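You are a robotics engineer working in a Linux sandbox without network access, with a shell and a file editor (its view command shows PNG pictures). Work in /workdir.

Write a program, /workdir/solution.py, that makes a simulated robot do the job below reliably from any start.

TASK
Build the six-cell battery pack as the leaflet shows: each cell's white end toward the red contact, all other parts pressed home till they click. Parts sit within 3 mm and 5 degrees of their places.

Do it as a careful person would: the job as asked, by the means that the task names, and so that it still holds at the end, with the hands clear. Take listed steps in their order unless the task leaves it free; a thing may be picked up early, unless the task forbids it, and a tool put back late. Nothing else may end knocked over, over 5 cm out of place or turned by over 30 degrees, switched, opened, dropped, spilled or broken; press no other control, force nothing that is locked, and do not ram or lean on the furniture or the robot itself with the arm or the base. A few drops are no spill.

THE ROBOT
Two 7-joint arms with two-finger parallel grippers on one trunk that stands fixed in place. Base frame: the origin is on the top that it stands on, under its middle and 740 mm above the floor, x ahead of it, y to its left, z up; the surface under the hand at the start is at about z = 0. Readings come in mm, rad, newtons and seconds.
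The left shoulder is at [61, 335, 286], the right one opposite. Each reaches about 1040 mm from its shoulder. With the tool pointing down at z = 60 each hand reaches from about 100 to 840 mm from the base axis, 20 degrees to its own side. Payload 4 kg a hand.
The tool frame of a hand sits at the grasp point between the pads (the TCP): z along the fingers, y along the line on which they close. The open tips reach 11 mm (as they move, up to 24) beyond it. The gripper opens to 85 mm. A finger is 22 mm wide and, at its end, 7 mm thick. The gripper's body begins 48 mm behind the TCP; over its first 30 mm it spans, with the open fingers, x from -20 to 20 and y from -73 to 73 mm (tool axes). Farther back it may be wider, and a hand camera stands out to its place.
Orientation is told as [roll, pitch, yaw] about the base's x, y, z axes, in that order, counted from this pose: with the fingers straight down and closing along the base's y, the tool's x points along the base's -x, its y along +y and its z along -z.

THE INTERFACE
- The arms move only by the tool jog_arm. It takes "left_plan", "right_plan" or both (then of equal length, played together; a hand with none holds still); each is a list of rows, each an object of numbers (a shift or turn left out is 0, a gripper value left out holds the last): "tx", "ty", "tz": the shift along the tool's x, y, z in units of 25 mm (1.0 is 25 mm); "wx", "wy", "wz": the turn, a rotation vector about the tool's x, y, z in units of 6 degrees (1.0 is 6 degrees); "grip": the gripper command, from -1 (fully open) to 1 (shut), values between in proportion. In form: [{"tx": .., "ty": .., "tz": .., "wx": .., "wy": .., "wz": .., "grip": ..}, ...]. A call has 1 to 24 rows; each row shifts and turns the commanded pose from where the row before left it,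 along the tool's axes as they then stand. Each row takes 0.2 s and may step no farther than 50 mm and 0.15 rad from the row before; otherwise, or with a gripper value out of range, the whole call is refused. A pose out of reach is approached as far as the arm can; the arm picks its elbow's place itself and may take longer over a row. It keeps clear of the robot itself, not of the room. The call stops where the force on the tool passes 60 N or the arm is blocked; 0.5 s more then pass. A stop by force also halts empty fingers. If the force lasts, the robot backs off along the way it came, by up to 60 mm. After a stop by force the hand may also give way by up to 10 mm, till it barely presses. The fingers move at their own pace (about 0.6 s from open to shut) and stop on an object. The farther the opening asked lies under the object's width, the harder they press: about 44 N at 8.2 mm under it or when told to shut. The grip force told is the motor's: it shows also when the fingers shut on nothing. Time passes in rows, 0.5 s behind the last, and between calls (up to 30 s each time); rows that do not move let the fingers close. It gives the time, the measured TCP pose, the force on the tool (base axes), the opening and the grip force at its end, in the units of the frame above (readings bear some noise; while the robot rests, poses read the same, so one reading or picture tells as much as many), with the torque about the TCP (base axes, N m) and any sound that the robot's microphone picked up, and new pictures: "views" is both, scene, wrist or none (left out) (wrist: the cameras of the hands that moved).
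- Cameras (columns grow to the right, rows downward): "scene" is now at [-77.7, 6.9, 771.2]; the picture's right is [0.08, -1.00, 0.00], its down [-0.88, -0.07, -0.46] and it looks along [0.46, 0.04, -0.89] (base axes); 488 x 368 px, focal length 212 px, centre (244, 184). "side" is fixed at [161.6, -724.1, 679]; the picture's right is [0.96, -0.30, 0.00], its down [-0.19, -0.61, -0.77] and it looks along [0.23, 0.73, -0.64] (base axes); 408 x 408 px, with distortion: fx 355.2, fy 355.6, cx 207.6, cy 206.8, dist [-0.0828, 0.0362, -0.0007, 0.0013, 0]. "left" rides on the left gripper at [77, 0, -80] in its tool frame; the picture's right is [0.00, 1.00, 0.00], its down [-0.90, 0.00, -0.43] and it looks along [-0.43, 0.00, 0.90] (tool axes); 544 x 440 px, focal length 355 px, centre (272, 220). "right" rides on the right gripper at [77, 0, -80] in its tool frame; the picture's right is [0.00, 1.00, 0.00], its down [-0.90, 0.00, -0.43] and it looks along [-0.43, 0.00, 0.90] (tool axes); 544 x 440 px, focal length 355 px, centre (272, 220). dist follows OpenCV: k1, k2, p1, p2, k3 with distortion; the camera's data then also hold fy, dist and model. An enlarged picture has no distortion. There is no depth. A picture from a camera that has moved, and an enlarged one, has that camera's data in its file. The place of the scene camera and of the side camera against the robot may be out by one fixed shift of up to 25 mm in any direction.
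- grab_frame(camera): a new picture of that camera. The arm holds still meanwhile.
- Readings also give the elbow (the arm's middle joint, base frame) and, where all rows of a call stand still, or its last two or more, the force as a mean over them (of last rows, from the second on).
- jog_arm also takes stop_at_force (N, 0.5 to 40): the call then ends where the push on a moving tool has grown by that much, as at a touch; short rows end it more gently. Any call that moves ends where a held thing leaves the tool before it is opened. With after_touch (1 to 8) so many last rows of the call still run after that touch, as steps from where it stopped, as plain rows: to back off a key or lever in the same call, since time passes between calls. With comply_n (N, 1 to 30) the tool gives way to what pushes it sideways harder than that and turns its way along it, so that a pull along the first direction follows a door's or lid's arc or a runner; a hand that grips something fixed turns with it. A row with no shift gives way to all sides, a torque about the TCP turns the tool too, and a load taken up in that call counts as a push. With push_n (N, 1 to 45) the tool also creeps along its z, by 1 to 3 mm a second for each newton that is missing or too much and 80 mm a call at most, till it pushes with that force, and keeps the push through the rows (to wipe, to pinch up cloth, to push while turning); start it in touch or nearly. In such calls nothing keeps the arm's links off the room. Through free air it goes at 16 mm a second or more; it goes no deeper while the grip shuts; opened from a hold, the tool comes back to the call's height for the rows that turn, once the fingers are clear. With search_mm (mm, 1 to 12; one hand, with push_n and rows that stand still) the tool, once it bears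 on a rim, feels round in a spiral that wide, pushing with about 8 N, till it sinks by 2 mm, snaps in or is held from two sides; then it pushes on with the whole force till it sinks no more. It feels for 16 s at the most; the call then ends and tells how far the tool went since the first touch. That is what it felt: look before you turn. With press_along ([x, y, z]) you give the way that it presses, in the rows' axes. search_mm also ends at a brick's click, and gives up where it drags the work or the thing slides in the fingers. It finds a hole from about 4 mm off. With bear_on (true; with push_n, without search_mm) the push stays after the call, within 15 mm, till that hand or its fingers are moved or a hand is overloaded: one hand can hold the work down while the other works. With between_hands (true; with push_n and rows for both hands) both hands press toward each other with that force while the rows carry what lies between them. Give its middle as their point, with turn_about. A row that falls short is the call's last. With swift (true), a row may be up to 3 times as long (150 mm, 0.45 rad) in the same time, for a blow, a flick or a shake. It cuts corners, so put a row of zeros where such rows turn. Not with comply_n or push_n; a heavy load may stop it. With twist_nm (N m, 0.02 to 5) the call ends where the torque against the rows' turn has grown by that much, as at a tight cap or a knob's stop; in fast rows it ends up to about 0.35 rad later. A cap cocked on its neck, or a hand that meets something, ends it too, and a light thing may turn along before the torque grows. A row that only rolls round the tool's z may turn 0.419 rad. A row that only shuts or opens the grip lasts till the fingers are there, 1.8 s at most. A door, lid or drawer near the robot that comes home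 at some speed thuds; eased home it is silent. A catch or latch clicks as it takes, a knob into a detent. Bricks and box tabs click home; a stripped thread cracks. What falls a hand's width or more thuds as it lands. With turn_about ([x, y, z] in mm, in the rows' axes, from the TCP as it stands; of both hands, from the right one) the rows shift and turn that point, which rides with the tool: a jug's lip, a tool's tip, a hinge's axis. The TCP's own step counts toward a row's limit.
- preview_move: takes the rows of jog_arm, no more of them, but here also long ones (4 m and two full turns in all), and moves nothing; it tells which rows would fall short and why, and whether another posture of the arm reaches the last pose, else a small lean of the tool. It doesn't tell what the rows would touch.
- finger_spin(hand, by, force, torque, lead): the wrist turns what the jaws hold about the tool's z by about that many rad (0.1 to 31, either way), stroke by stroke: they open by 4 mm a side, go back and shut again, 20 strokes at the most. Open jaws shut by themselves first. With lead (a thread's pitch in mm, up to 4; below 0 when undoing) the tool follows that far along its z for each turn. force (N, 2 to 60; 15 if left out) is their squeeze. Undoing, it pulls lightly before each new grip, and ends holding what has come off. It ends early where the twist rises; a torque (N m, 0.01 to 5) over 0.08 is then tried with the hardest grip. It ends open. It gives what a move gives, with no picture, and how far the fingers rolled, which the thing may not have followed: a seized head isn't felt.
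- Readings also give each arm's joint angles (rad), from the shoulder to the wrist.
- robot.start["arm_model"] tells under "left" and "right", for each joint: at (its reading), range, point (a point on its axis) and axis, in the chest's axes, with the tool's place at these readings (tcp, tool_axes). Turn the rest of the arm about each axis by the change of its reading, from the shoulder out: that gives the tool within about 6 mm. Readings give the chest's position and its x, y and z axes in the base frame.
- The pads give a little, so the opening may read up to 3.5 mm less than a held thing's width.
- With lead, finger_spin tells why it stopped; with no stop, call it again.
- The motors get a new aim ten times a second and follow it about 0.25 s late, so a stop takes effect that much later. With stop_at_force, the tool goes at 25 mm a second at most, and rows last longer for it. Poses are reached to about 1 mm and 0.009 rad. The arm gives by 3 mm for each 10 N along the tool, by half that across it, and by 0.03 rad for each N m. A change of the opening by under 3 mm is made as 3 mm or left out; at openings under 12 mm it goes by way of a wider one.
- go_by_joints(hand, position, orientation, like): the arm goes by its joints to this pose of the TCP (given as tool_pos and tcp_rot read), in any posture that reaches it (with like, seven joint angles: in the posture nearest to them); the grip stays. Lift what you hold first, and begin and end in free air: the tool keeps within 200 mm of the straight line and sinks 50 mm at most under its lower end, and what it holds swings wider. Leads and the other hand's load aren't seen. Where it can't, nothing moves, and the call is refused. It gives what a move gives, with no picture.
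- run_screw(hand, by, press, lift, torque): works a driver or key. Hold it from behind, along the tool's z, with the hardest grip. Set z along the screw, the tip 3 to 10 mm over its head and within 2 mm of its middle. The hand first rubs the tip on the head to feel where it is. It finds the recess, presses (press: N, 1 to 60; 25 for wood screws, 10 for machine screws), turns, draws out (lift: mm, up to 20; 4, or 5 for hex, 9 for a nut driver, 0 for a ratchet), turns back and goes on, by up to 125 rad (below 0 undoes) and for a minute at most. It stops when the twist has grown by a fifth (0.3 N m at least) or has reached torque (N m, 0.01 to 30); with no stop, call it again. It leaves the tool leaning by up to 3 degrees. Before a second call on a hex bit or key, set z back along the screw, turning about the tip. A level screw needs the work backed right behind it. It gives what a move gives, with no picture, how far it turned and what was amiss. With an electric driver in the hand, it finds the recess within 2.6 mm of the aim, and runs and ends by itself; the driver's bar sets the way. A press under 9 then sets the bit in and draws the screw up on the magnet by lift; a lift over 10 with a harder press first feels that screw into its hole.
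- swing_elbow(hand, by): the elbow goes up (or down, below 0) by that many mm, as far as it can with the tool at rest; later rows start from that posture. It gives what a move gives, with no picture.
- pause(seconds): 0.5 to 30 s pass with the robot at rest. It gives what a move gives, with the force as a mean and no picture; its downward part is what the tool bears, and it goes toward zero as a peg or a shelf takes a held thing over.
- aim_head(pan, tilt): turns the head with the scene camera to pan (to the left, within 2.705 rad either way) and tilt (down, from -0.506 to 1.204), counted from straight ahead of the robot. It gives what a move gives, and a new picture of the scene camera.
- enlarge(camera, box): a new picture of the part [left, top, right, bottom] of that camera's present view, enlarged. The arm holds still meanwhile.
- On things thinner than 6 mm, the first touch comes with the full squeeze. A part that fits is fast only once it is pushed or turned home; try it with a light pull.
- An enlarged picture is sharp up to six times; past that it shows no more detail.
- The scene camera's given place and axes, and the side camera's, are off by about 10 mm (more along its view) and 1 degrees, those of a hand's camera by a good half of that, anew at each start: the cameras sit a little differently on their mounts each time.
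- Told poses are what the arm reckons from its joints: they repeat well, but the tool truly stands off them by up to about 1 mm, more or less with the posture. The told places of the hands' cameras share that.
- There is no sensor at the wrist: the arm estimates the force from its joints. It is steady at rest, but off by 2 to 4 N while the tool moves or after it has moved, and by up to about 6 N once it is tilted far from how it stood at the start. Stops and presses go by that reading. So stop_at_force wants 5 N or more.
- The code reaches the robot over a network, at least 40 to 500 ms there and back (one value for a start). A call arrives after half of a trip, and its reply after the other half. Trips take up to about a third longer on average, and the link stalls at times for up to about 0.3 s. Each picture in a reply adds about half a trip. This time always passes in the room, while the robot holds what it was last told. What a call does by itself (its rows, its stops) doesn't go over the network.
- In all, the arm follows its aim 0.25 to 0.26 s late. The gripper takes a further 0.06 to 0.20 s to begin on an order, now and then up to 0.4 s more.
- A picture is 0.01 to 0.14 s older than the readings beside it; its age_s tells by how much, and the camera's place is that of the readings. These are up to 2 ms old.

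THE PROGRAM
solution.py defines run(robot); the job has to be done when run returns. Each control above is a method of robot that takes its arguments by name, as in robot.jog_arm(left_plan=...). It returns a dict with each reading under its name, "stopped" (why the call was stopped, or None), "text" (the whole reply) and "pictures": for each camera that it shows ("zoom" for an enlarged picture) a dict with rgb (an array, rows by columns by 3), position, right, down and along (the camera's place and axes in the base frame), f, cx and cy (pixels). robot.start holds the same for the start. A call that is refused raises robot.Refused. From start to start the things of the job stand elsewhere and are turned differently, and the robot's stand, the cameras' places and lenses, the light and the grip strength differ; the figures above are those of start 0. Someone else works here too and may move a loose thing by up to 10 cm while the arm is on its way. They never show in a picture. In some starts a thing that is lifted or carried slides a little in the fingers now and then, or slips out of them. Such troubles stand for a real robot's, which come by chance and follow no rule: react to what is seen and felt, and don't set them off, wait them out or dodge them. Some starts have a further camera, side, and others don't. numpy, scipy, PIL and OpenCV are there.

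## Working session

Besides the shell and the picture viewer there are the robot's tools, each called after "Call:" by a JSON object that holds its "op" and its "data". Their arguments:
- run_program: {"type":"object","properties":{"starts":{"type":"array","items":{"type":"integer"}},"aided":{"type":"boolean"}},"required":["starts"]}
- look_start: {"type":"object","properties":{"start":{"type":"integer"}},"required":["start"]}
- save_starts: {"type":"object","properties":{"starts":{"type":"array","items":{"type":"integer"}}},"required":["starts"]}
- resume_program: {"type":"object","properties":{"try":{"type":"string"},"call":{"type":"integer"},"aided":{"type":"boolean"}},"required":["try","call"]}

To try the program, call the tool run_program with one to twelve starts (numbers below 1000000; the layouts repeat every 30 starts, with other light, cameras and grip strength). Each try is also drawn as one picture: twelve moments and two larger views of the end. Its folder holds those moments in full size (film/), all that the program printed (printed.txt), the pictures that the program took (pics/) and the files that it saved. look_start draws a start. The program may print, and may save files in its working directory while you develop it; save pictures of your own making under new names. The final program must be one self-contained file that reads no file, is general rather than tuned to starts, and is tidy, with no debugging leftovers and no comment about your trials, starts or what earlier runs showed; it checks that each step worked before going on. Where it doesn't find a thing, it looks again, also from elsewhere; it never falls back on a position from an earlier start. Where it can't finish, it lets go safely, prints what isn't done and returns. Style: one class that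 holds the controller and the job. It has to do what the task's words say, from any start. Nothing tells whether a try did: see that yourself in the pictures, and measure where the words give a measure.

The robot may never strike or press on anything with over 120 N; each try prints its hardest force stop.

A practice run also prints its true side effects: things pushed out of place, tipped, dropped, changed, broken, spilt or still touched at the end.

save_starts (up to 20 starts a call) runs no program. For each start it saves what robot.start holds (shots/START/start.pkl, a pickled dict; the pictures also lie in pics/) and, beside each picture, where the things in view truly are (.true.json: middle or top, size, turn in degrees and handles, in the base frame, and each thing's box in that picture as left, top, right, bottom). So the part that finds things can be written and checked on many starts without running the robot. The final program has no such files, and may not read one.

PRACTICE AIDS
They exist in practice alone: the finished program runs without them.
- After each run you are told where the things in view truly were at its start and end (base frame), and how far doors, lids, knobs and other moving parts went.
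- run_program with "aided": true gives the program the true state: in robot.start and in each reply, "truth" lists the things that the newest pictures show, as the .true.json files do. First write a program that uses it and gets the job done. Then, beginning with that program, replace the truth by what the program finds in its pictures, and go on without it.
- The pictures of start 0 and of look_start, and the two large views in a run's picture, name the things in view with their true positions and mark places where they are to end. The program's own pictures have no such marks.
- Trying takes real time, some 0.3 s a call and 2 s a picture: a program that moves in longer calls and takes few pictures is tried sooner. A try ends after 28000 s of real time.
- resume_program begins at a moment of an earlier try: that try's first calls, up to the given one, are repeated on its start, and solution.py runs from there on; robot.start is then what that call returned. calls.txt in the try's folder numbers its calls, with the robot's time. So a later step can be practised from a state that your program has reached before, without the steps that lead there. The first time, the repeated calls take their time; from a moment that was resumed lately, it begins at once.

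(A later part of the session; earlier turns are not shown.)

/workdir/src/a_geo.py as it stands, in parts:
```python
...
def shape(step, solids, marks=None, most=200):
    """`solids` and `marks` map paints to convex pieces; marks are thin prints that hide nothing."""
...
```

Call:
{"op": "run_program", "data": {"starts": [76,77,78,79,80,81,82,83]}}

```text
start 76: the program ran to its end; ended at 1570 s after 815 calls; force stops 0; side effects: none; picture: runs/036_start76/film.png
truly, at the start (base frame, mm): lithium cell middle [247.0, 289.0, 17.0], turned -69.0 degrees; lithium cell middle [292.0, 306.0, 17.0], turned 111.0 degrees; lithium cell middle [337.0, 323.0, 17.0], turned -69.0 degrees; lithium cell middle [279.0, 203.0, 17.0], turned 111.0 degrees; lithium cell middle [324.0, 220.0, 17.0], turned 111.0 degrees; lithium cell middle [369.0, 237.0, 17.0], turned -69.0 degrees; blue contact bridge middle [360.0, -74.0, 8.0], turned 180.0 degrees; red contact bridge middle [489.0, 20.0, 3.0], turned 14.0 degrees; white contact bridge middle [370.0, -206.0, 3.0], turned -88.0 degrees; white contact bridge middle [530.0, -241.0, 3.0], turned -83.0 degrees; protection board middle [533.0, -47.0, 21.0], turned -89.0 degrees; yellow fuse middle [494.0, -82.0, 3.0], turned -44.0 degrees; white thermal switch middle [557.0, -368.0, 3.0], turned 157.0 degrees; battery lid middle [199.0, -17.0, 7.0], turned -48.0 degrees; locking pin middle [263.0, -256.0, 7.0], turned -41.0 degrees; locking pin middle [306.0, -179.0, 7.0], turned 19.0 degrees
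truly, at the end (base frame, mm): lithium cell middle [402.0, -108.0, 22.0], turned -90.0 degrees; lithium cell middle [438.0, 36.0, 22.0], turned -90.0 degrees; lithium cell middle [437.0, -36.0, 22.0], turned -90.0 degrees; lithium cell middle [403.0, 36.0, 22.0], turned -90.0 degrees; lithium cell middle [403.0, -35.0, 22.0], turned -90.0 degrees; lithium cell middle [437.0, -107.0, 22.0], turned -89.0 degrees; blue contact bridge middle [420.0, 72.0, 23.0], turned -90.0 degrees; red contact bridge middle [419.0, -144.0, 23.0], turned 90.0 degrees; white contact bridge middle [420.0, 0.0, 23.0], turned -90.0 degrees; white contact bridge middle [420.0, -72.0, 23.0], turned 90.0 degrees; protection board middle [420.0, -36.0, 31.0], turned 90.0 degrees; yellow fuse middle [419.0, -155.0, 23.0], turned 90.0 degrees; white thermal switch middle [420.0, 84.0, 23.0], turned 90.0 degrees; battery lid middle [420.0, -36.0, 29.0], turned -90.0 degrees; locking pin middle [419.0, -167.0, 34.0], turned -91.0 degrees; locking pin middle [420.0, 95.0, 34.0], turned -126.0 degrees
red bridge: in place
blue bridge: in place
white bridge: in place
white bridge: in place
cell: in place
cell: in place
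cell: in place
cell: in place
cell: in place
cell: in place
board: in place
thermal switch: in place
yellow fuse: in place
lid: in place
pin: in place
pin: in place
The pack is built.

start 77: the program ran to its end; ended at 1518 s after 810 calls; force stops 0; side effects: none; picture: runs/036_start77/film.png
truly, at the start (base frame, mm): lithium cell middle [261.0, 316.0, 17.0], turned -81.0 degrees; lithium cell middle [308.0, 324.0, 17.0], turned 99.0 degrees; lithium cell middle [356.0, 331.0, 17.0], turned -81.0 degrees; lithium cell middle [275.0, 226.0, 17.0], turned 99.0 degrees; lithium cell middle [322.0, 233.0, 17.0], turned 99.0 degrees; lithium cell middle [370.0, 240.0, 17.0], turned -81.0 degrees; blue contact bridge middle [476.0, -138.0, 9.0], turned 0.0 degrees; red contact bridge middle [590.0, -389.0, 3.0], turned 138.0 degrees; white contact bridge middle [253.0, -208.0, 3.0], turned 43.0 degrees; white contact bridge middle [327.0, -196.0, 3.0], turned 58.0 degrees; protection board middle [518.0, 66.0, 21.0], turned -92.0 degrees; yellow fuse middle [522.0, -132.0, 3.0], turned 6.0 degrees; white thermal switch middle [601.0, -327.0, 3.0], turned 0.0 degrees; battery lid middle [304.0, 4.0, 7.0], turned -81.0 degrees; board holder middle [518.0, 66.0, 6.0], turned -92.0 degrees; battery shell middle [420.0, -35.0, 21.0], turned -90.0 degrees
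truly, at the end (base frame, mm): lithium cell middle [403.0, -107.0, 22.0], turned -90.0 degrees; lithium cell middle [438.0, -36.0, 22.0], turned -90.0 degrees; lithium cell middle [404.0, -36.0, 22.0], turned -90.0 degrees; lithium cell middle [403.0, 37.0, 22.0], turned -90.0 degrees; lithium cell middle [438.0, 37.0, 22.0], turned -89.0 degrees; lithium cell middle [437.0, -108.0, 22.0], turned -90.0 degrees; blue contact bridge middle [421.0, 72.0, 23.0], turned -90.0 degrees; red contact bridge middle [421.0, -144.0, 23.0], turned -90.0 degrees; white contact bridge middle [421.0, -72.0, 23.0], turned 90.0 degrees; white contact bridge middle [421.0, 0.0, 23.0], turned 90.0 degrees; protection board middle [421.0, -36.0, 31.0], turned 90.0 degrees; yellow fuse middle [421.0, -155.0, 23.0], turned 90.0 degrees; white thermal switch middle [421.0, 84.0, 23.0], turned 90.0 degrees; battery lid middle [421.0, -36.0, 29.0], turned -90.0 degrees; locking pin middle [421.0, 95.0, 34.0], turned -127.0 degrees; yellow caddy handle middle [335.0, -545.0, 10.0], turned -94.0 degrees
red bridge: in place
blue bridge: in place
white bridge: in place
white bridge: in place
cell: in place
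cell: in place
cell: in place
cell: in place
cell: in place
cell: in place
board: in place
thermal switch: in place
yellow fuse: in place
lid: in place
pin: in place
pin: in place
The pack is built.

start 78: the program ran to its end; ended at 1846 s after 839 calls; force stops 0; side effects: none; picture: runs/036_start78/film.png
truly, at the start (base frame, mm): lithium cell middle [333.0, 379.0, 17.0], turned -93.0 degrees; lithium cell middle [381.0, 376.0, 17.0], turned 87.0 degrees; lithium cell middle [429.0, 374.0, 17.0], turned -93.0 degrees; lithium cell middle [329.0, 287.0, 17.0], turned 87.0 degrees; lithium cell middle [376.0, 284.0, 17.0], turned 87.0 degrees; lithium cell middle [424.0, 282.0, 17.0], turned -93.0 degrees; blue contact bridge middle [414.0, -176.0, 3.0], turned -114.0 degrees; red contact bridge middle [542.0, -324.0, 3.0], turned 134.0 degrees; white contact bridge middle [379.0, 2.0, 7.0], turned 11.0 degrees; white contact bridge middle [50.0, -86.0, 3.0], turned -120.0 degrees; protection board middle [441.0, 28.0, 21.0], turned -92.0 degrees; yellow fuse middle [478.0, -275.0, 3.0], turned -90.0 degrees; white thermal switch middle [235.0, -147.0, 3.0], turned 22.0 degrees; battery lid middle [203.0, 46.0, 7.0], turned -85.0 degrees; locking pin middle [141.0, -164.0, 7.0], turned 7.0 degrees; locking pin middle [432.0, -327.0, 7.0], turned 91.0 degrees
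truly, at the end (base frame, mm): lithium cell middle [302.0, -58.0, 22.0], turned -90.0 degrees; lithium cell middle [303.0, 14.0, 22.0], turned -90.0 degrees; lithium cell middle [302.0, 86.0, 22.0], turned -90.0 degrees; lithium cell middle [337.0, -58.0, 22.0], turned -90.0 degrees; lithium cell middle [337.0, 14.0, 22.0], turned -90.0 degrees; lithium cell middle [337.0, 86.0, 22.0], turned -90.0 degrees; blue contact bridge middle [319.0, 122.0, 23.0], turned 90.0 degrees; red contact bridge middle [319.0, -94.0, 23.0], turned 90.0 degrees; white contact bridge middle [319.0, -22.0, 23.0], turned -90.0 degrees; white contact bridge middle [319.0, 50.0, 23.0], turned -91.0 degrees; protection board middle [319.0, 14.0, 31.0], turned -90.0 degrees; yellow fuse middle [319.0, -105.0, 23.0], turned -90.0 degrees; white thermal switch middle [319.0, 134.0, 23.0], turned -90.0 degrees; battery lid middle [319.0, 14.0, 29.0], turned -90.0 degrees; locking pin middle [319.0, 145.0, 34.0], turned -138.0 degrees; locking pin middle [319.0, -117.0, 34.0], turned -2.0 degrees
red bridge: in place
blue bridge: in place
white bridge: in place
white bridge: in place
cell: in place
cell: it slipped out of the fingers
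cell: in place
cell: in place
cell: in place
cell: in place
cell: in place
board: in place
thermal switch: in place
yellow fuse: in place
lid: in place
pin: in place
pin: in place
The pack is built.

start 79: the program ran to its end; ended at 1520 s after 826 calls; force stops 0; side effects: none; picture: runs/036_start79/film.png
truly, at the start (base frame, mm): lithium cell middle [352.0, 364.0, 17.0], turned -87.0 degrees; lithium cell middle [400.0, 367.0, 17.0], turned 93.0 degrees; lithium cell middle [448.0, 369.0, 17.0], turned -87.0 degrees; lithium cell middle [356.0, 272.0, 17.0], turned 93.0 degrees; lithium cell middle [404.0, 275.0, 17.0], turned 93.0 degrees; lithium cell middle [452.0, 277.0, 17.0], turned -87.0 degrees; blue contact bridge middle [179.0, -172.0, 3.0], turned 21.0 degrees; red contact bridge middle [358.0, -383.0, 3.0], turned -70.0 degrees; white contact bridge middle [434.0, 55.0, 3.0], turned 164.0 degrees; white contact bridge middle [526.0, -289.0, 3.0], turned 20.0 degrees; protection board middle [477.0, 2.0, 21.0], turned -89.0 degrees; yellow fuse middle [256.0, -24.0, 3.0], turned 48.0 degrees; white thermal switch middle [283.0, 110.0, 3.0], turned 92.0 degrees; battery lid middle [131.0, 83.0, 7.0], turned -85.0 degrees; locking pin middle [220.0, -116.0, 7.0], turned -151.0 degrees; locking pin middle [469.0, -183.0, 7.0], turned -171.0 degrees
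truly, at the end (base frame, mm): lithium cell middle [352.0, -58.0, 22.0], turned -90.0 degrees; lithium cell middle [352.0, 14.0, 22.0], turned -90.0 degrees; lithium cell middle [387.0, 14.0, 22.0], turned -90.0 degrees; lithium cell middle [387.0, -57.0, 22.0], turned -90.0 degrees; lithium cell middle [387.0, 86.0, 22.0], turned -90.0 degrees; blue contact bridge middle [369.0, 122.0, 23.0], turned -90.0 degrees; red contact bridge middle [369.0, -94.0, 23.0], turned -90.0 degrees; white contact bridge middle [369.0, -22.0, 23.0], turned -90.0 degrees; white contact bridge middle [369.0, 50.0, 23.0], turned -89.0 degrees; protection board middle [369.0, 14.0, 31.0], turned 90.0 degrees; yellow fuse middle [369.0, -105.0, 23.0], turned -90.0 degrees; white thermal switch middle [369.0, 134.0, 23.0], turned 90.0 degrees; battery lid middle [369.0, 14.0, 29.0], turned -90.0 degrees; locking pin middle [369.0, -117.0, 34.0], turned 162.0 degrees; locking pin middle [369.0, 145.0, 34.0], turned -132.0 degrees; backup drive middle [430.0, -490.0, 56.0], turned -90.0 degrees
red bridge: in place
blue bridge: in place
white bridge: in place
white bridge: in place
cell: in place
cell: in place
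cell: in place
cell: in place
cell: in place
cell: in place
board: in place
thermal switch: in place
yellow fuse: in place
lid: in place
pin: it slipped out of the fingers
pin: in place
pin: in place
The pack is built.

start 80: the program ran to its end; ended at 1358 s after 793 calls; force stops 0; side effects: none; picture: runs/036_start80/film.png
truly, at the start (base frame, mm): lithium cell middle [278.0, 358.0, 17.0], turned -80.0 degrees; lithium cell middle [325.0, 367.0, 17.0], turned 100.0 degrees; lithium cell middle [372.0, 375.0, 17.0], turned -80.0 degrees; lithium cell middle [294.0, 268.0, 17.0], turned 100.0 degrees; lithium cell middle [341.0, 276.0, 17.0], turned 100.0 degrees; lithium cell middle [388.0, 285.0, 17.0], turned -80.0 degrees; blue contact bridge middle [362.0, -375.0, 3.0], turned 14.0 degrees; red contact bridge middle [437.0, -371.0, 3.0], turned 69.0 degrees; white contact bridge middle [303.0, -119.0, 3.0], turned -17.0 degrees; white contact bridge middle [525.0, -204.0, 3.0], turned -81.0 degrees; protection board middle [459.0, -13.0, 21.0], turned -92.0 degrees; yellow fuse middle [473.0, -286.0, 3.0], turned -64.0 degrees; white thermal switch middle [251.0, -319.0, 3.0], turned 65.0 degrees; battery lid middle [188.0, -125.0, 7.0], turned -113.0 degrees; locking pin middle [457.0, -186.0, 7.0], turned -65.0 degrees; locking pin middle [166.0, -307.0, 7.0], turned -56.0 degrees
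truly, at the end (base frame, mm): lithium cell middle [352.0, 15.0, 22.0], turned -90.0 degrees; lithium cell middle [352.0, -58.0, 22.0], turned -90.0 degrees; lithium cell middle [352.0, 86.0, 22.0], turned -90.0 degrees; lithium cell middle [387.0, 15.0, 22.0], turned -90.0 degrees; lithium cell middle [387.0, 87.0, 22.0], turned -90.0 degrees; lithium cell middle [387.0, -57.0, 22.0], turned -90.0 degrees; blue contact bridge middle [370.0, 123.0, 23.0], turned 91.0 degrees; red contact bridge middle [370.0, -93.0, 23.0], turned 90.0 degrees; white contact bridge middle [370.0, -21.0, 23.0], turned 91.0 degrees; white contact bridge middle [370.0, 51.0, 23.0], turned 90.0 degrees; protection board middle [370.0, 15.0, 31.0], turned -90.0 degrees; yellow fuse middle [370.0, -105.0, 23.0], turned -90.0 degrees; white thermal switch middle [370.0, 134.0, 23.0], turned -90.0 degrees; battery lid middle [370.0, 15.0, 29.0], turned -90.0 degrees; locking pin middle [370.0, -116.0, 34.0], turned -127.0 degrees; locking pin middle [370.0, 146.0, 34.0], turned 139.0 degrees
red bridge: in place
blue bridge: in place
white bridge: in place
white bridge: in place
cell: in place
cell: in place
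cell: in place
cell: in place
cell: in place
cell: in place
board: in place
thermal switch: in place
yellow fuse: in place
lid: in place
pin: in place
pin: in place
The pack is built.

start 81: the program ran to its end; ended at 1490 s after 845 calls; force stops 0; side effects: none; picture: runs/036_start81/film.png
truly, at the start (base frame, mm): lithium cell middle [262.0, 361.0, 17.0], turned -59.0 degrees; lithium cell middle [303.0, 386.0, 17.0], turned 121.0 degrees; lithium cell middle [344.0, 411.0, 17.0], turned -59.0 degrees; lithium cell middle [310.0, 282.0, 17.0], turned 121.0 degrees; lithium cell middle [351.0, 307.0, 17.0], turned 121.0 degrees; lithium cell middle [392.0, 332.0, 17.0], turned -59.0 degrees; blue contact bridge middle [535.0, -36.0, 8.0], turned 4.0 degrees; red contact bridge middle [523.0, -175.0, 3.0], turned 68.0 degrees; white contact bridge middle [332.0, 56.0, 3.0], turned 35.0 degrees; white contact bridge middle [262.0, -306.0, 3.0], turned -96.0 degrees; protection board middle [506.0, 187.0, 13.0], turned -96.0 degrees; yellow fuse middle [294.0, -133.0, 3.0], turned 164.0 degrees; white thermal switch middle [260.0, -8.0, 3.0], turned -18.0 degrees; battery lid middle [168.0, 69.0, 7.0], turned -104.0 degrees; locking pin middle [298.0, -53.0, 7.0], turned 55.0 degrees; locking pin middle [342.0, -31.0, 7.0], turned -106.0 degrees
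truly, at the end (base frame, mm): lithium cell middle [403.0, 136.0, 22.0], turned -90.0 degrees; lithium cell middle [404.0, -8.0, 22.0], turned -90.0 degrees; lithium cell middle [404.0, 64.0, 22.0], turned -90.0 degrees; lithium cell middle [437.0, 64.0, 22.0], turned -90.0 degrees; lithium cell middle [438.0, -7.0, 22.0], turned -90.0 degrees; lithium cell middle [438.0, 136.0, 22.0], turned -90.0 degrees; blue contact bridge middle [421.0, 172.0, 23.0], turned 90.0 degrees; red contact bridge middle [420.0, -44.0, 23.0], turned 90.0 degrees; white contact bridge middle [421.0, 100.0, 23.0], turned 90.0 degrees; white contact bridge middle [420.0, 28.0, 23.0], turned -90.0 degrees; protection board middle [420.0, 64.0, 31.0], turned 90.0 degrees; yellow fuse middle [420.0, -55.0, 23.0], turned 89.0 degrees; white thermal switch middle [421.0, 184.0, 23.0], turned -90.0 degrees; battery lid middle [420.0, 64.0, 29.0], turned -90.0 degrees; locking pin middle [420.0, -67.0, 34.0], turned -41.0 degrees; locking pin middle [421.0, 195.0, 34.0], turned -123.0 degrees
red bridge: in place
blue bridge: in place
white bridge: in place
white bridge: in place
cell: in place
cell: in place
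cell: in place
cell: in place
cell: in place
cell: in place
board: in place
thermal switch: in place
yellow fuse: in place
lid: in place
pin: in place
pin: in place
The pack is built.

start 82: the program ran to its end; ended at 1838 s after 902 calls; force stops 0; side effects: none; picture: runs/036_start82/film.png
truly, at the start (base frame, mm): lithium cell middle [260.0, 305.0, 17.0], turned -83.0 degrees; lithium cell middle [308.0, 311.0, 17.0], turned 97.0 degrees; lithium cell middle [355.0, 318.0, 17.0], turned -83.0 degrees; lithium cell middle [272.0, 214.0, 17.0], turned 97.0 degrees; lithium cell middle [320.0, 220.0, 17.0], turned 97.0 degrees; lithium cell middle [367.0, 226.0, 17.0], turned -83.0 degrees; blue contact bridge middle [465.0, -171.0, 10.0], turned -90.0 degrees; red contact bridge middle [313.0, -415.0, 3.0], turned 87.0 degrees; white contact bridge middle [175.0, -333.0, 3.0], turned 143.0 degrees; white contact bridge middle [524.0, -346.0, 3.0], turned -14.0 degrees; protection board middle [445.0, 63.0, 8.0], turned -94.0 degrees; yellow fuse middle [505.0, -21.0, 3.0], turned -92.0 degrees; white thermal switch middle [582.0, -334.0, 3.0], turned -82.0 degrees; battery lid middle [238.0, 7.0, 7.0], turned -113.0 degrees; locking pin middle [212.0, -404.0, 7.0], turned -172.0 degrees; locking pin middle [242.0, -188.0, 7.0], turned -107.0 degrees
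truly, at the end (base frame, mm): lithium cell middle [386.0, 37.0, 22.0], turned -90.0 degrees; lithium cell middle [387.0, -35.0, 22.0], turned -90.0 degrees; lithium cell middle [352.0, -107.0, 22.0], turned -90.0 degrees; lithium cell middle [352.0, 37.0, 22.0], turned -90.0 degrees; lithium cell middle [352.0, -36.0, 22.0], turned -90.0 degrees; lithium cell middle [387.0, -107.0, 22.0], turned -90.0 degrees; blue contact bridge middle [369.0, 73.0, 23.0], turned 90.0 degrees; red contact bridge middle [369.0, -143.0, 23.0], turned -90.0 degrees; white contact bridge middle [369.0, 1.0, 23.0], turned -90.0 degrees; white contact bridge middle [369.0, -71.0, 23.0], turned 90.0 degrees; protection board middle [369.0, -35.0, 31.0], turned -90.0 degrees; yellow fuse middle [369.0, -155.0, 23.0], turned -90.0 degrees; white thermal switch middle [369.0, 84.0, 23.0], turned 90.0 degrees; battery lid middle [369.0, -35.0, 29.0], turned -90.0 degrees; locking pin middle [369.0, 96.0, 34.0], turned -18.0 degrees; locking pin middle [369.0, -166.0, 34.0], turned 41.0 degrees
red bridge: in place
blue bridge: in place
white bridge: in place
white bridge: in place
cell: in place
cell: in place
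cell: in place
cell: in place
cell: in place
cell: in place
board: in place
thermal switch: in place
yellow fuse: in place
lid: in place
pin: in place
pin: in place
The pack is built.

start 83: the program ran to its end; ended at 1760 s after 884 calls; force stops 0; side effects: none; picture: runs/036_start83/film.png
truly, at the start (base frame, mm): lithium cell middle [208.0, 369.0, 17.0], turned -84.0 degrees; lithium cell middle [255.0, 374.0, 17.0], turned 96.0 degrees; lithium cell middle [303.0, 379.0, 17.0], turned -84.0 degrees; lithium cell middle [218.0, 277.0, 17.0], turned 96.0 degrees; lithium cell middle [265.0, 282.0, 17.0], turned 96.0 degrees; lithium cell middle [313.0, 288.0, 17.0], turned -84.0 degrees; blue contact bridge middle [291.0, -132.0, 3.0], turned -109.0 degrees; red contact bridge middle [491.0, -248.0, 3.0], turned 142.0 degrees; white contact bridge middle [159.0, -144.0, 3.0], turned 108.0 degrees; white contact bridge middle [206.0, -210.0, 3.0], turned 77.0 degrees; protection board middle [443.0, 29.0, 4.0], turned -90.0 degrees; yellow fuse middle [500.0, -314.0, 3.0], turned 116.0 degrees; white thermal switch middle [457.0, -304.0, 3.0], turned 41.0 degrees; battery lid middle [231.0, 55.0, 7.0], turned -104.0 degrees; locking pin middle [502.0, -195.0, 7.0], turned -169.0 degrees; locking pin middle [131.0, -289.0, 7.0], turned -180.0 degrees
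truly, at the end (base frame, mm): lithium cell middle [352.0, 86.0, 22.0], turned -90.0 degrees; lithium cell middle [352.0, 15.0, 22.0], turned -90.0 degrees; lithium cell middle [352.0, -57.0, 22.0], turned -90.0 degrees; lithium cell middle [387.0, 86.0, 22.0], turned -90.0 degrees; lithium cell middle [387.0, 14.0, 22.0], turned -90.0 degrees; lithium cell middle [387.0, -57.0, 22.0], turned -90.0 degrees; blue contact bridge middle [370.0, 123.0, 23.0], turned -90.0 degrees; red contact bridge middle [369.0, -93.0, 23.0], turned -90.0 degrees; white contact bridge middle [370.0, 51.0, 23.0], turned 90.0 degrees; white contact bridge middle [369.0, -21.0, 23.0], turned 90.0 degrees; protection board middle [369.0, 15.0, 31.0], turned -90.0 degrees; yellow fuse middle [369.0, -105.0, 23.0], turned -90.0 degrees; white thermal switch middle [370.0, 134.0, 23.0], turned 90.0 degrees; battery lid middle [369.0, 15.0, 29.0], turned -90.0 degrees; locking pin middle [369.0, -116.0, 34.0], turned 18.0 degrees; locking pin middle [370.0, 146.0, 34.0], turned -136.0 degrees
red bridge: in place
blue bridge: in place
white bridge: in place
white bridge: in place
cell: it slipped out of the fingers
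cell: in place
cell: in place
cell: in place
cell: in place
cell: in place
cell: in place
board: in place
thermal switch: in place
yellow fuse: in place
lid: in place
pin: in place
pin: it found no way there; nothing moved
pin: it slipped out of the fingers
pin: in place
The pack is built.
```

```bash
cd /workdir && md5sum solution.py && cat clicks.py && python clicks.py 036; ls runs/036_start77 runs/036_start77/film; ls runs/036_start79/pics | tail -30
```

```text
5c71b4b56b415d44299838c6ca124181  solution.py
import sys,glob,re,collections
for d in sorted(sum([glob.glob('runs/%s_start*'%r) for r in sys.argv[1:]],[])):
    out=[];cur=None
    for l in open(d+'/log.txt'):
        if ' PART ' in l: cur=l.split()[-1][:2];out.append('|'+cur) if cur!='ce' else 0
        if cur=='ce': continue
        m=re.search(r"push_n': (\d+)(, 'search)?.* w ([\d.]+)",l)
        if m: out.append(('s' if m[2] else 'g' if float(m[3])>1 else 'p')+m[1]+('*' if 'snap' in l else ''))
        elif 'snap' in l: out.append('c*')
    print(d[5:],' '.join(out))
runs/036_start77:
calls.txt
film
film.png
pics
printed.txt
solution.py

runs/036_start77/film:
00_0s.png
01_55s.png
02_107s.png
03_181s.png
04_254s.png
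05_358s.png
06_491s.png
07_686s.png
08_892s.png
09_1105s.png
10_1302s.png
11_1518s.png
804_zoom.json
804_zoom.png
810_zoom.json
810_zoom.png
815_zoom.json
815_zoom.png
817_zoom.json
817_zoom.png
828_zoom.json
828_zoom.png
832_zoom.json
832_zoom.png
838_zoom.json
838_zoom.png
843_zoom.json
843_zoom.png
846_zoom.json
846_zoom.png
855_zoom.json
855_zoom.png
857_zoom.json
857_zoom.png
861_zoom.json
861_zoom.png
867_zoom.json
867_zoom.png
872_zoom.json
872_zoom.png
874_zoom.json
874_zoom.pngTraceback (most recent call last):
  File "/workdir/clicks.py", line 4, in <module>
    for l in open(d+'/log.txt'):
             ~~~~^^^^^^^^^^^^^^
FileNotFoundError: [Errno 2] No such file or directory: 'runs/036_start76/log.txt'
```

View /workdir/runs/036_start77/film.png

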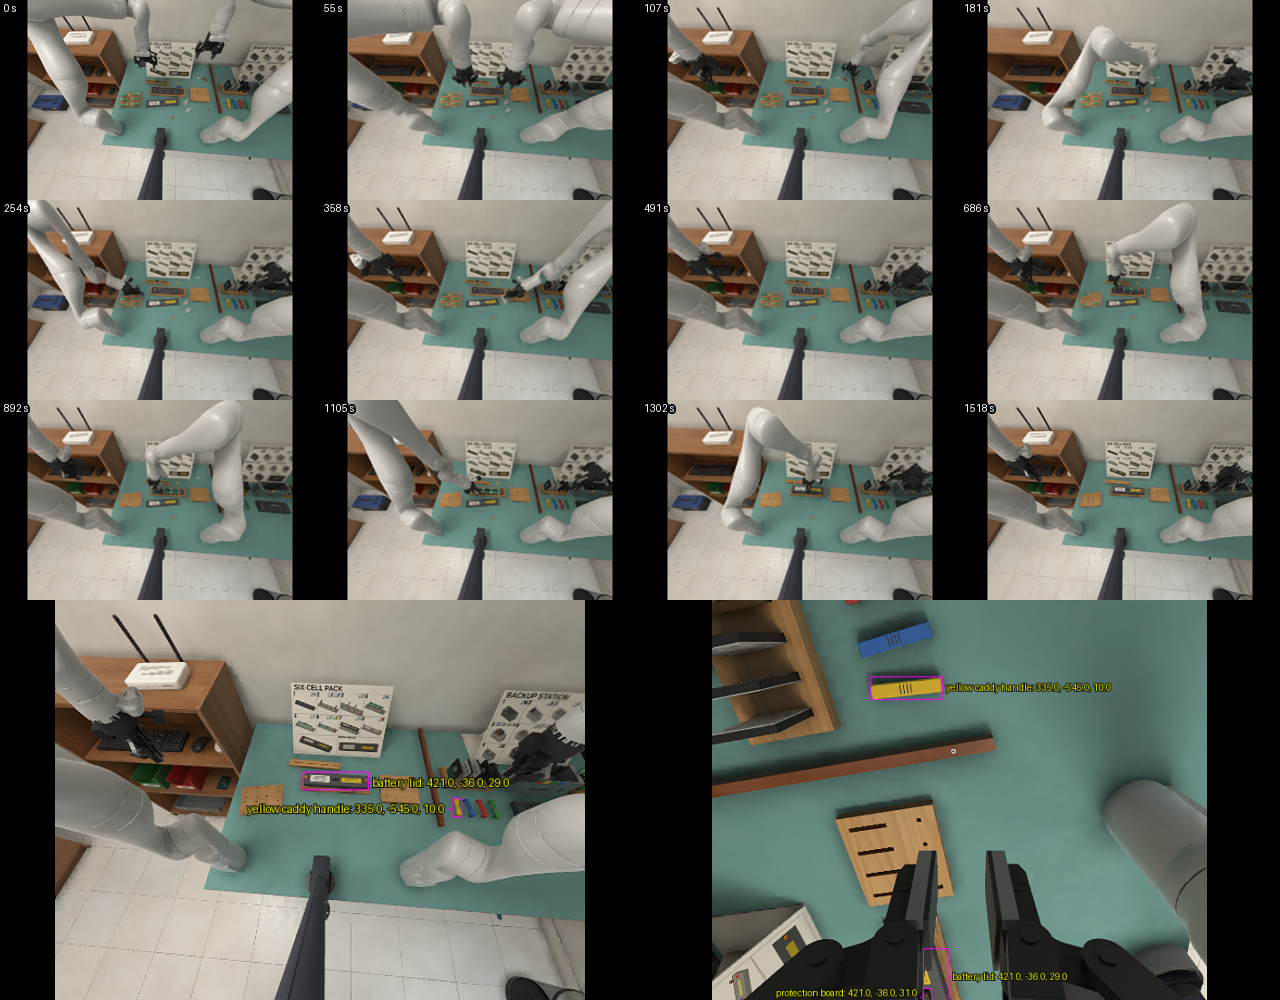

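View /workdir/runs/036_start79/film.png

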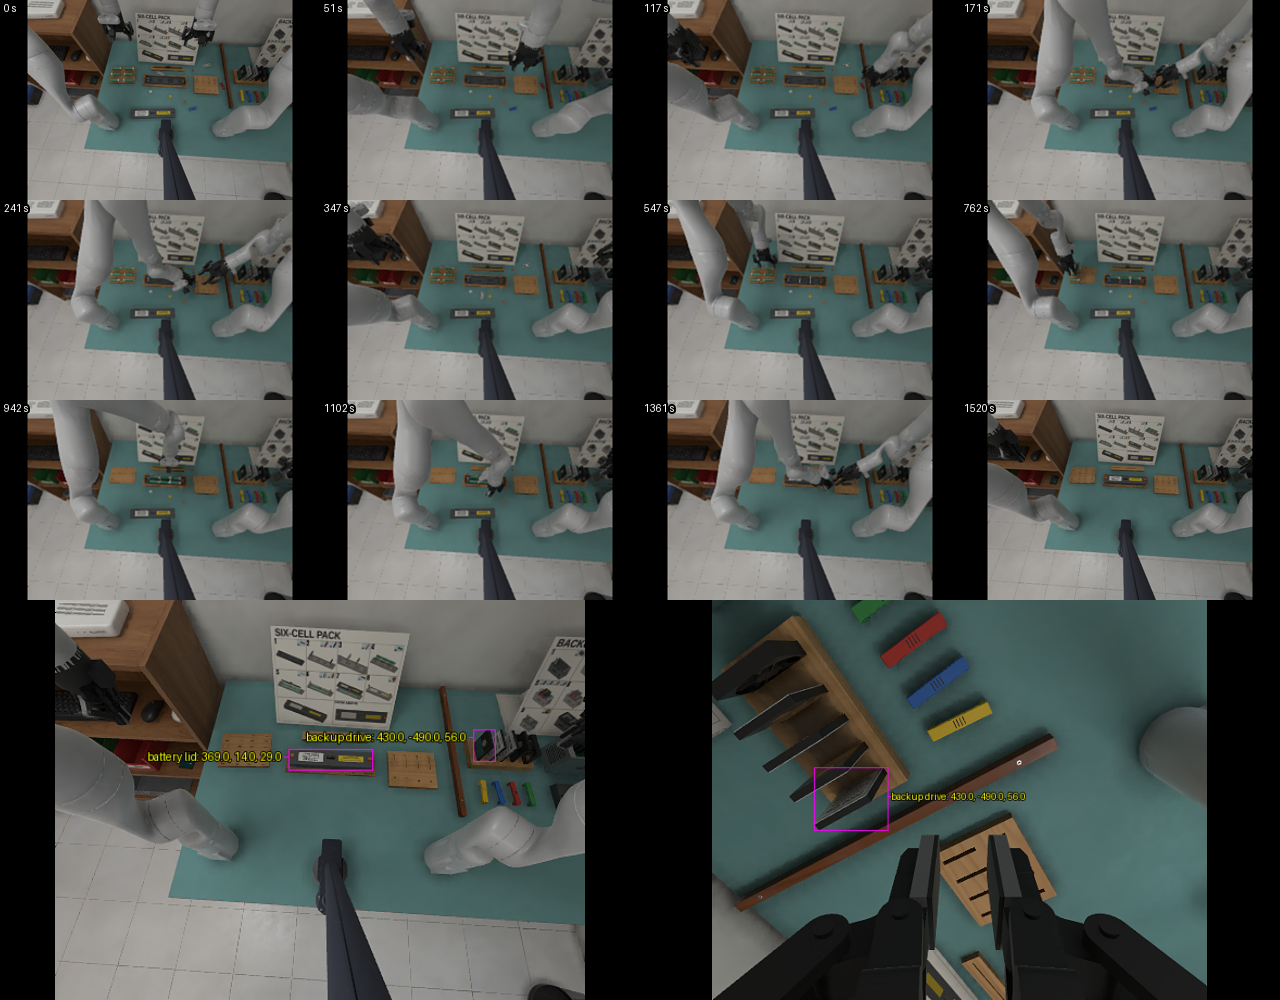

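```bash
cd /workdir && cat mont.py | head -30; ls runs/036_start77/pics/*.png | tail -8; tail -45 runs/036_start77/calls.txt | cut -c1-170; echo; ls runs/036_start79/pics/*.png | xargs -n1 basename | tr '\n' ' '; awk '$0~/enlarge/' runs/036_start79/calls.txt | cut -c1-60 | awk 'NR>55 && NR<110' | tr '\n' ';'
```

```text
import sys,cv2,numpy as np
def mont(files,out,cols=2,rot=False,scale=1.0,gain=1.0):
    ims=[cv2.imread(f) if isinstance(f,str) else f for f in files]
    ims=[cv2.resize(i,None,fx=scale,fy=scale,interpolation=cv2.INTER_AREA if scale<1 else cv2.INTER_CUBIC) for i in ims]
    if rot: ims=[i[::-1,::-1] for i in ims]
    H=max(i.shape[0] for i in ims);W=max(i.shape[1] for i in ims)
    rows=(len(ims)+cols-1)//cols
    o=np.zeros((H*rows,W*cols,3),np.uint8)
    for k,i in enumerate(ims):
        i=np.clip(i*gain,0,255).astype(np.uint8).copy()
        if isinstance(files[k],str): cv2.putText(i,files[k].split('/')[-1][:-4],(4,14),0,0.5,(0,255,255),1)
        o[k//cols*H:k//cols*H+i.shape[0],k%cols*W:k%cols*W+i.shape[1]]=i
    cv2.imwrite(out,o)
if __name__=='__main__':
    import argparse
    a=argparse.ArgumentParser();a.add_argument('f',nargs='+');a.add_argument('-c',type=int,default=2);a.add_argument('-r',action='store_true');a.add_argument('-s',type=float,default=1);a.add_argument('-g',type=float,default=1);a.add_argument('-o',default='/workdir/v/a.png')
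    a=a.parse_args();a.f=[f for f in a.f if f.endswith(('png','jpg'))];mont(a.f,a.o,a.c,a.r,a.s,a.g)
runs/036_start77/pics/831_zoom.png
runs/036_start77/pics/834_zoom.png
runs/036_start77/pics/840_zoom.png
runs/036_start77/pics/842_zoom.png
runs/036_start77/pics/846_zoom.png
runs/036_start77/pics/853_zoom.png
runs/036_start77/pics/858_zoom.png
runs/036_start77/pics/860_zoom.png
764 1441.0 s go_by_joints
765 1449.0 s go_by_joints
766 1450.2 s pause
767 1450.3 s enlarge
768 1453.4 s jog_arm
769 1454.5 s jog_arm
770 1455.6 s pause
771 1455.8 s enlarge
772 1457.3 s jog_arm
773 1458.5 s pause
774 1458.7 s enlarge
775 1461.8 s go_by_joints
776 1464.9 s go_by_joints
777 1466.3 s jog_arm
778 1469.5 s go_by_joints
779 1470.7 s pause
780 1470.8 s enlarge
781 1472.2 s pause
782 1472.4 s enlarge
783 1475.7 s jog_arm
784 1477.0 s jog_arm
785 1478.1 s pause
786 1478.3 s enlarge
787 1480.1 s jog_arm
788 1481.6 s jog_arm
789 1484.8 s go_by_joints
790 1489.1 s go_by_joints
791 1491.0 s go_by_joints
792 1492.2 s pause
793 1492.3 s enlarge
794 1494.9 s go_by_joints
795 1496.7 s go_by_joints
796 1498.5 s go_by_joints
797 1499.6 s pause
798 1499.8 s enlarge
799 1501.2 s pause
800 1501.3 s enlarge
801 1503.5 s jog_arm
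802 1506.0 s jog_arm
803 1507.9 s jog_arm
804 1508.8 s jog_arm
805 1510.6 s jog_arm
806 1512.2 s jog_arm
807 1513.6 s jog_arm
808 1518.2 s go_by_joints

000_left.png 000_right.png 000_scene.png 000_side.png 006_left.png 010_right.png 015_left.png 020_right.png 025_left.png 030_right.png 035_left.png 040_right.png 045_left.png 050_right.png 057_zoom.png 062_zoom.png 069_zoom.png 074_zoom.png 077_zoom.png 091_zoom.png 093_zoom.png 097_zoom.png 103_zoom.png 110_zoom.png 112_zoom.png 124_zoom.png 127_zoom.png 132_zoom.png 137_zoom.png 140_zoom.png 146_zoom.png 148_zoom.png 152_zoom.png 159_zoom.png 164_zoom.png 166_zoom.png 178_zoom.png 182_zoom.png 190_zoom.png 194_zoom.png 204_zoom.png 207_zoom.png 214_zoom.png 218_zoom.png 221_zoom.png 235_zoom.png 237_zoom.png 241_zoom.png 248_zoom.png 253_zoom.png 255_zoom.png 268_zoom.png 271_zoom.png 275_zoom.png 280_zoom.png 283_zoom.png 291_zoom.png 293_zoom.png 297_zoom.png 304_zoom.png 310_zoom.png 312_zoom.png 321_zoom.png 325_zoom.png 329_zoom.png 333_zoom.png 336_zoom.png 344_zoom.png 346_zoom.png 352_zoom.png 362_zoom.png 366_zoom.png 373_zoom.png 377_zoom.png 380_zoom.png 389_zoom.png 391_zoom.png 397_zoom.png 410_zoom.png 414_zoom.png 418_zoom.png 422_zoom.png 425_zoom.png 429_zoom.png 431_zoom.png 437_zoom.png 447_zoom.png 451_zoom.png 456_zoom.png 460_zoom.png 463_zoom.png 468_zoom.png 470_zoom.png 476_zoom.png 487_zoom.png 491_zoom.png 495_zoom.png 499_zoom.png 502_zoom.png 512_zoom.png 514_zoom.png 520_zoom.png 531_zoom.png 535_zoom.png 539_zoom.png 543_zoom.png 546_zoom.png 551_zoom.png 553_zoom.png 559_zoom.png 570_zoom.png 573_zoom.png 577_zoom.png 581_zoom.png 584_zoom.png 592_zoom.png 594_zoom.png 606_zoom.png 609_zoom.png 615_zoom.png 619_zoom.png 622_zoom.png 634_zoom.png 636_zoom.png 640_zoom.png 645_zoom.png 651_zoom.png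 653_zoom.png 664_zoom.png 667_zoom.png 671_zoom.png 675_zoom.png 678_zoom.png 684_zoom.png 686_zoom.png 690_zoom.png 697_zoom.png 702_zoom.png 704_zoom.png 715_zoom.png 718_zoom.png 724_zoom.png 729_zoom.png 732_zoom.png 736_zoom.png 738_zoom.png 749_zoom.png 752_zoom.png 758_zoom.png 762_zoom.png 768_zoom.png 771_zoom.png 774_zoom.png 777_zoom.png 780_zoom.png 784_zoom.png 788_zoom.png 791_zoom.png 797_zoom.png 799_zoom.png 804_zoom.png 810_zoom.png 815_zoom.png 817_zoom.png 828_zoom.png 832_zoom.png 838_zoom.png 843_zoom.png 846_zoom.png 855_zoom.png 857_zoom.png 861_zoom.png 867_zoom.png 872_zoom.png 874_zoom.png 309 590.8 s enlarge;319 607.2 s enlarge;322 616.5 s enlarge;329 634.6 s enlarge;333 640.1 s enlarge;336 642.9 s enlarge;344 657.8 s enlarge;346 659.4 s enlarge;352 667.9 s enlarge;364 690.0 s enlarge;368 701.2 s enlarge;372 710.4 s enlarge;376 715.9 s enlarge;379 718.7 s enlarge;382 722.6 s enlarge;384 724.1 s enlarge;390 731.9 s enlarge;400 747.6 s enlarge;404 759.1 s enlarge;408 768.8 s enlarge;412 774.2 s enlarge;415 777.1 s enlarge;420 784.4 s enlarge;422 785.9 s enlarge;428 794.5 s enlarge;438 811.0 s enlarge;442 819.8 s enlarge;446 827.3 s enlarge;450 832.9 s enlarge;453 835.8 s enlarge;462 854.9 s enlarge;464 856.4 s enlarge;470 864.7 s enlarge;481 887.3 s enlarge;484 895.6 s enlarge;488 903.4 s enlarge;492 908.8 s enlarge;495 911.7 s enlarge;500 918.3 s enlarge;502 919.9 s enlarge;508 927.9 s enlarge;518 945.0 s enlarge;521 952.1 s enlarge;525 964.0 s enlarge;529 969.5 s enlarge;532 972.4 s enlarge;540 988.8 s enlarge;542 990.4 s enlarge;553 1006.9 s enlarge;556 1013.3 s enlarge;562 1030.6 s enlarge;566 1036.1 s enlarge;569 1039.0 s enlarge;580 1062.7 s enlarge;
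```

```bash
cd /workdir && P=runs/036_start79/pics; Q=runs/036_start77/pics; python mont.py $P/520_zoom.png $P/559_zoom.png $P/594_zoom.png $P/653_zoom.png $P/738_zoom.png $P/704_zoom.png -c 3 -s 0.7 -o v/a.png; ls $Q/*.png | tail -24 | xargs -n1 basename | tr '\n' ' '; python mont.py $(ls $Q/*.png | tail -16) -c 4 -s 0.5 -o v/b.png
```

```text
746_zoom.png 748_zoom.png 761_zoom.png 764_zoom.png 768_zoom.png 772_zoom.png 775_zoom.png 782_zoom.png 784_zoom.png 788_zoom.png 794_zoom.png 800_zoom.png 802_zoom.png 817_zoom.png 820_zoom.png 827_zoom.png 831_zoom.png 834_zoom.png 840_zoom.png 842_zoom.png 846_zoom.png 853_zoom.png 858_zoom.png 860_zoom.png 
```

View /workdir/v/a.png

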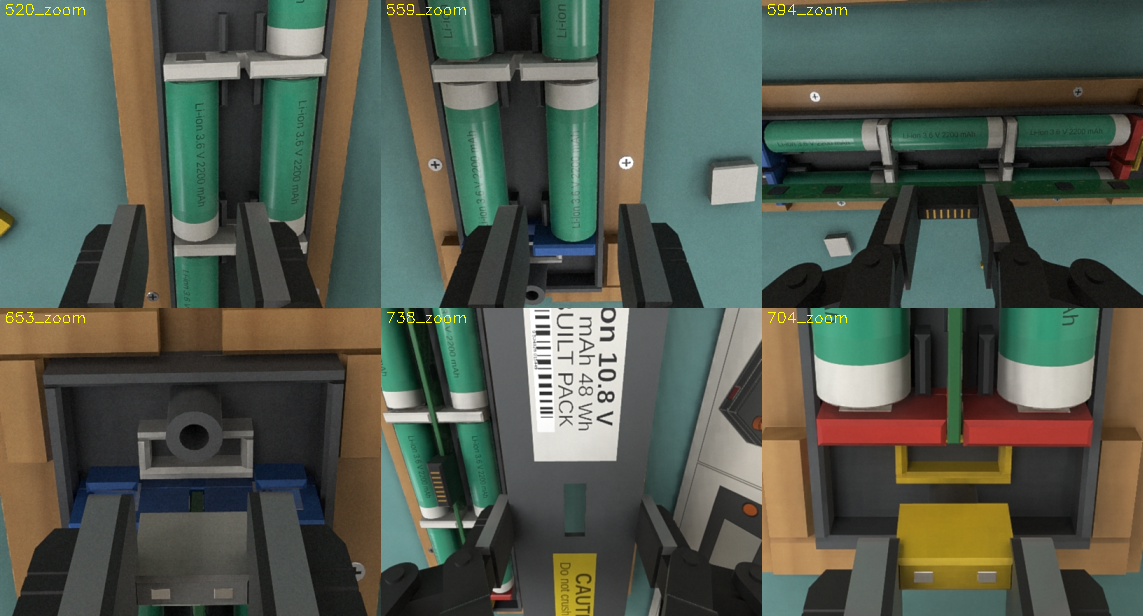

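View /workdir/v/b.png

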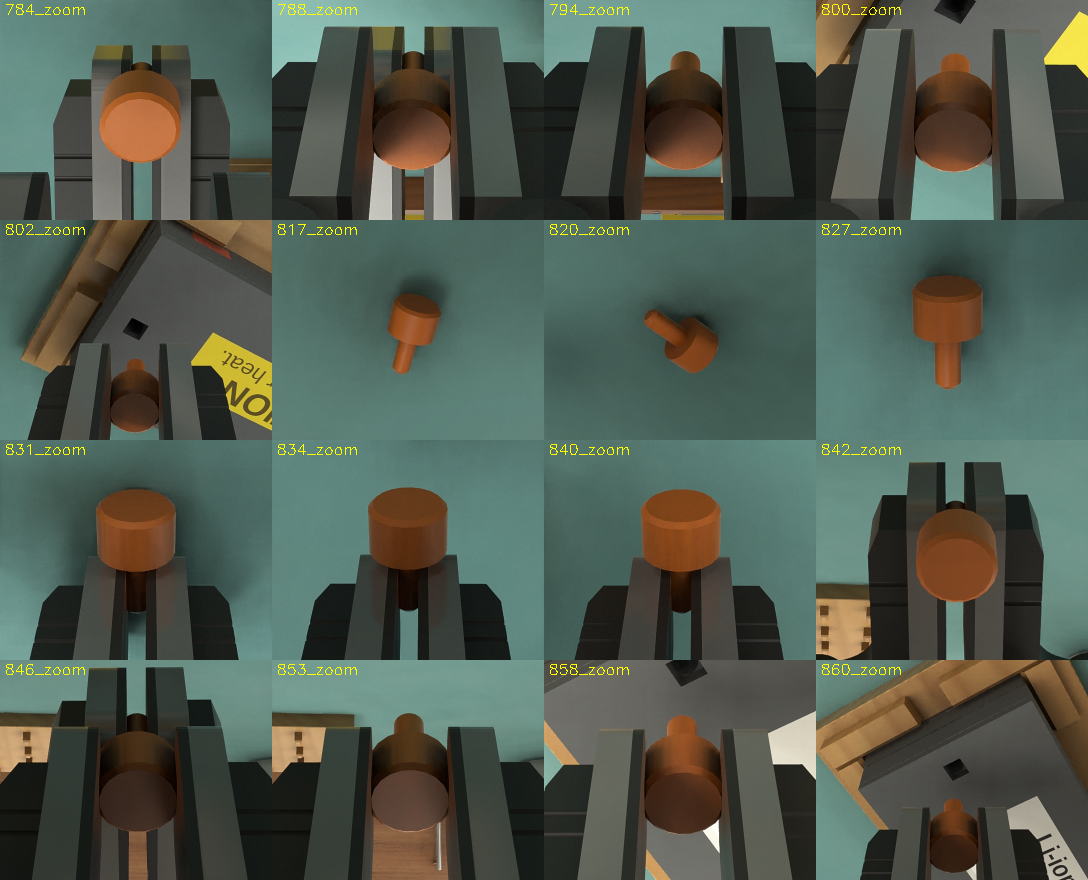

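```bash
cd /workdir && python - <<'EOF'
import cv2
a=cv2.imread('runs/036_start77/film.png')[755:810,285:385]
b=cv2.imread('runs/036_start77/film/11_1518s.png'); print(b.shape)
h,w=b.shape[:2]
c=b[int(h*.38):int(h*.53),int(w*.43):int(w*.63)]
c=cv2.resize(c,(1000,int(1000*c.shape[0]/c.shape[1])),interpolation=cv2.INTER_CUBIC)
cv2.imwrite('v/a.png',c)
EOF
```

```text
(400, 640, 3)
```

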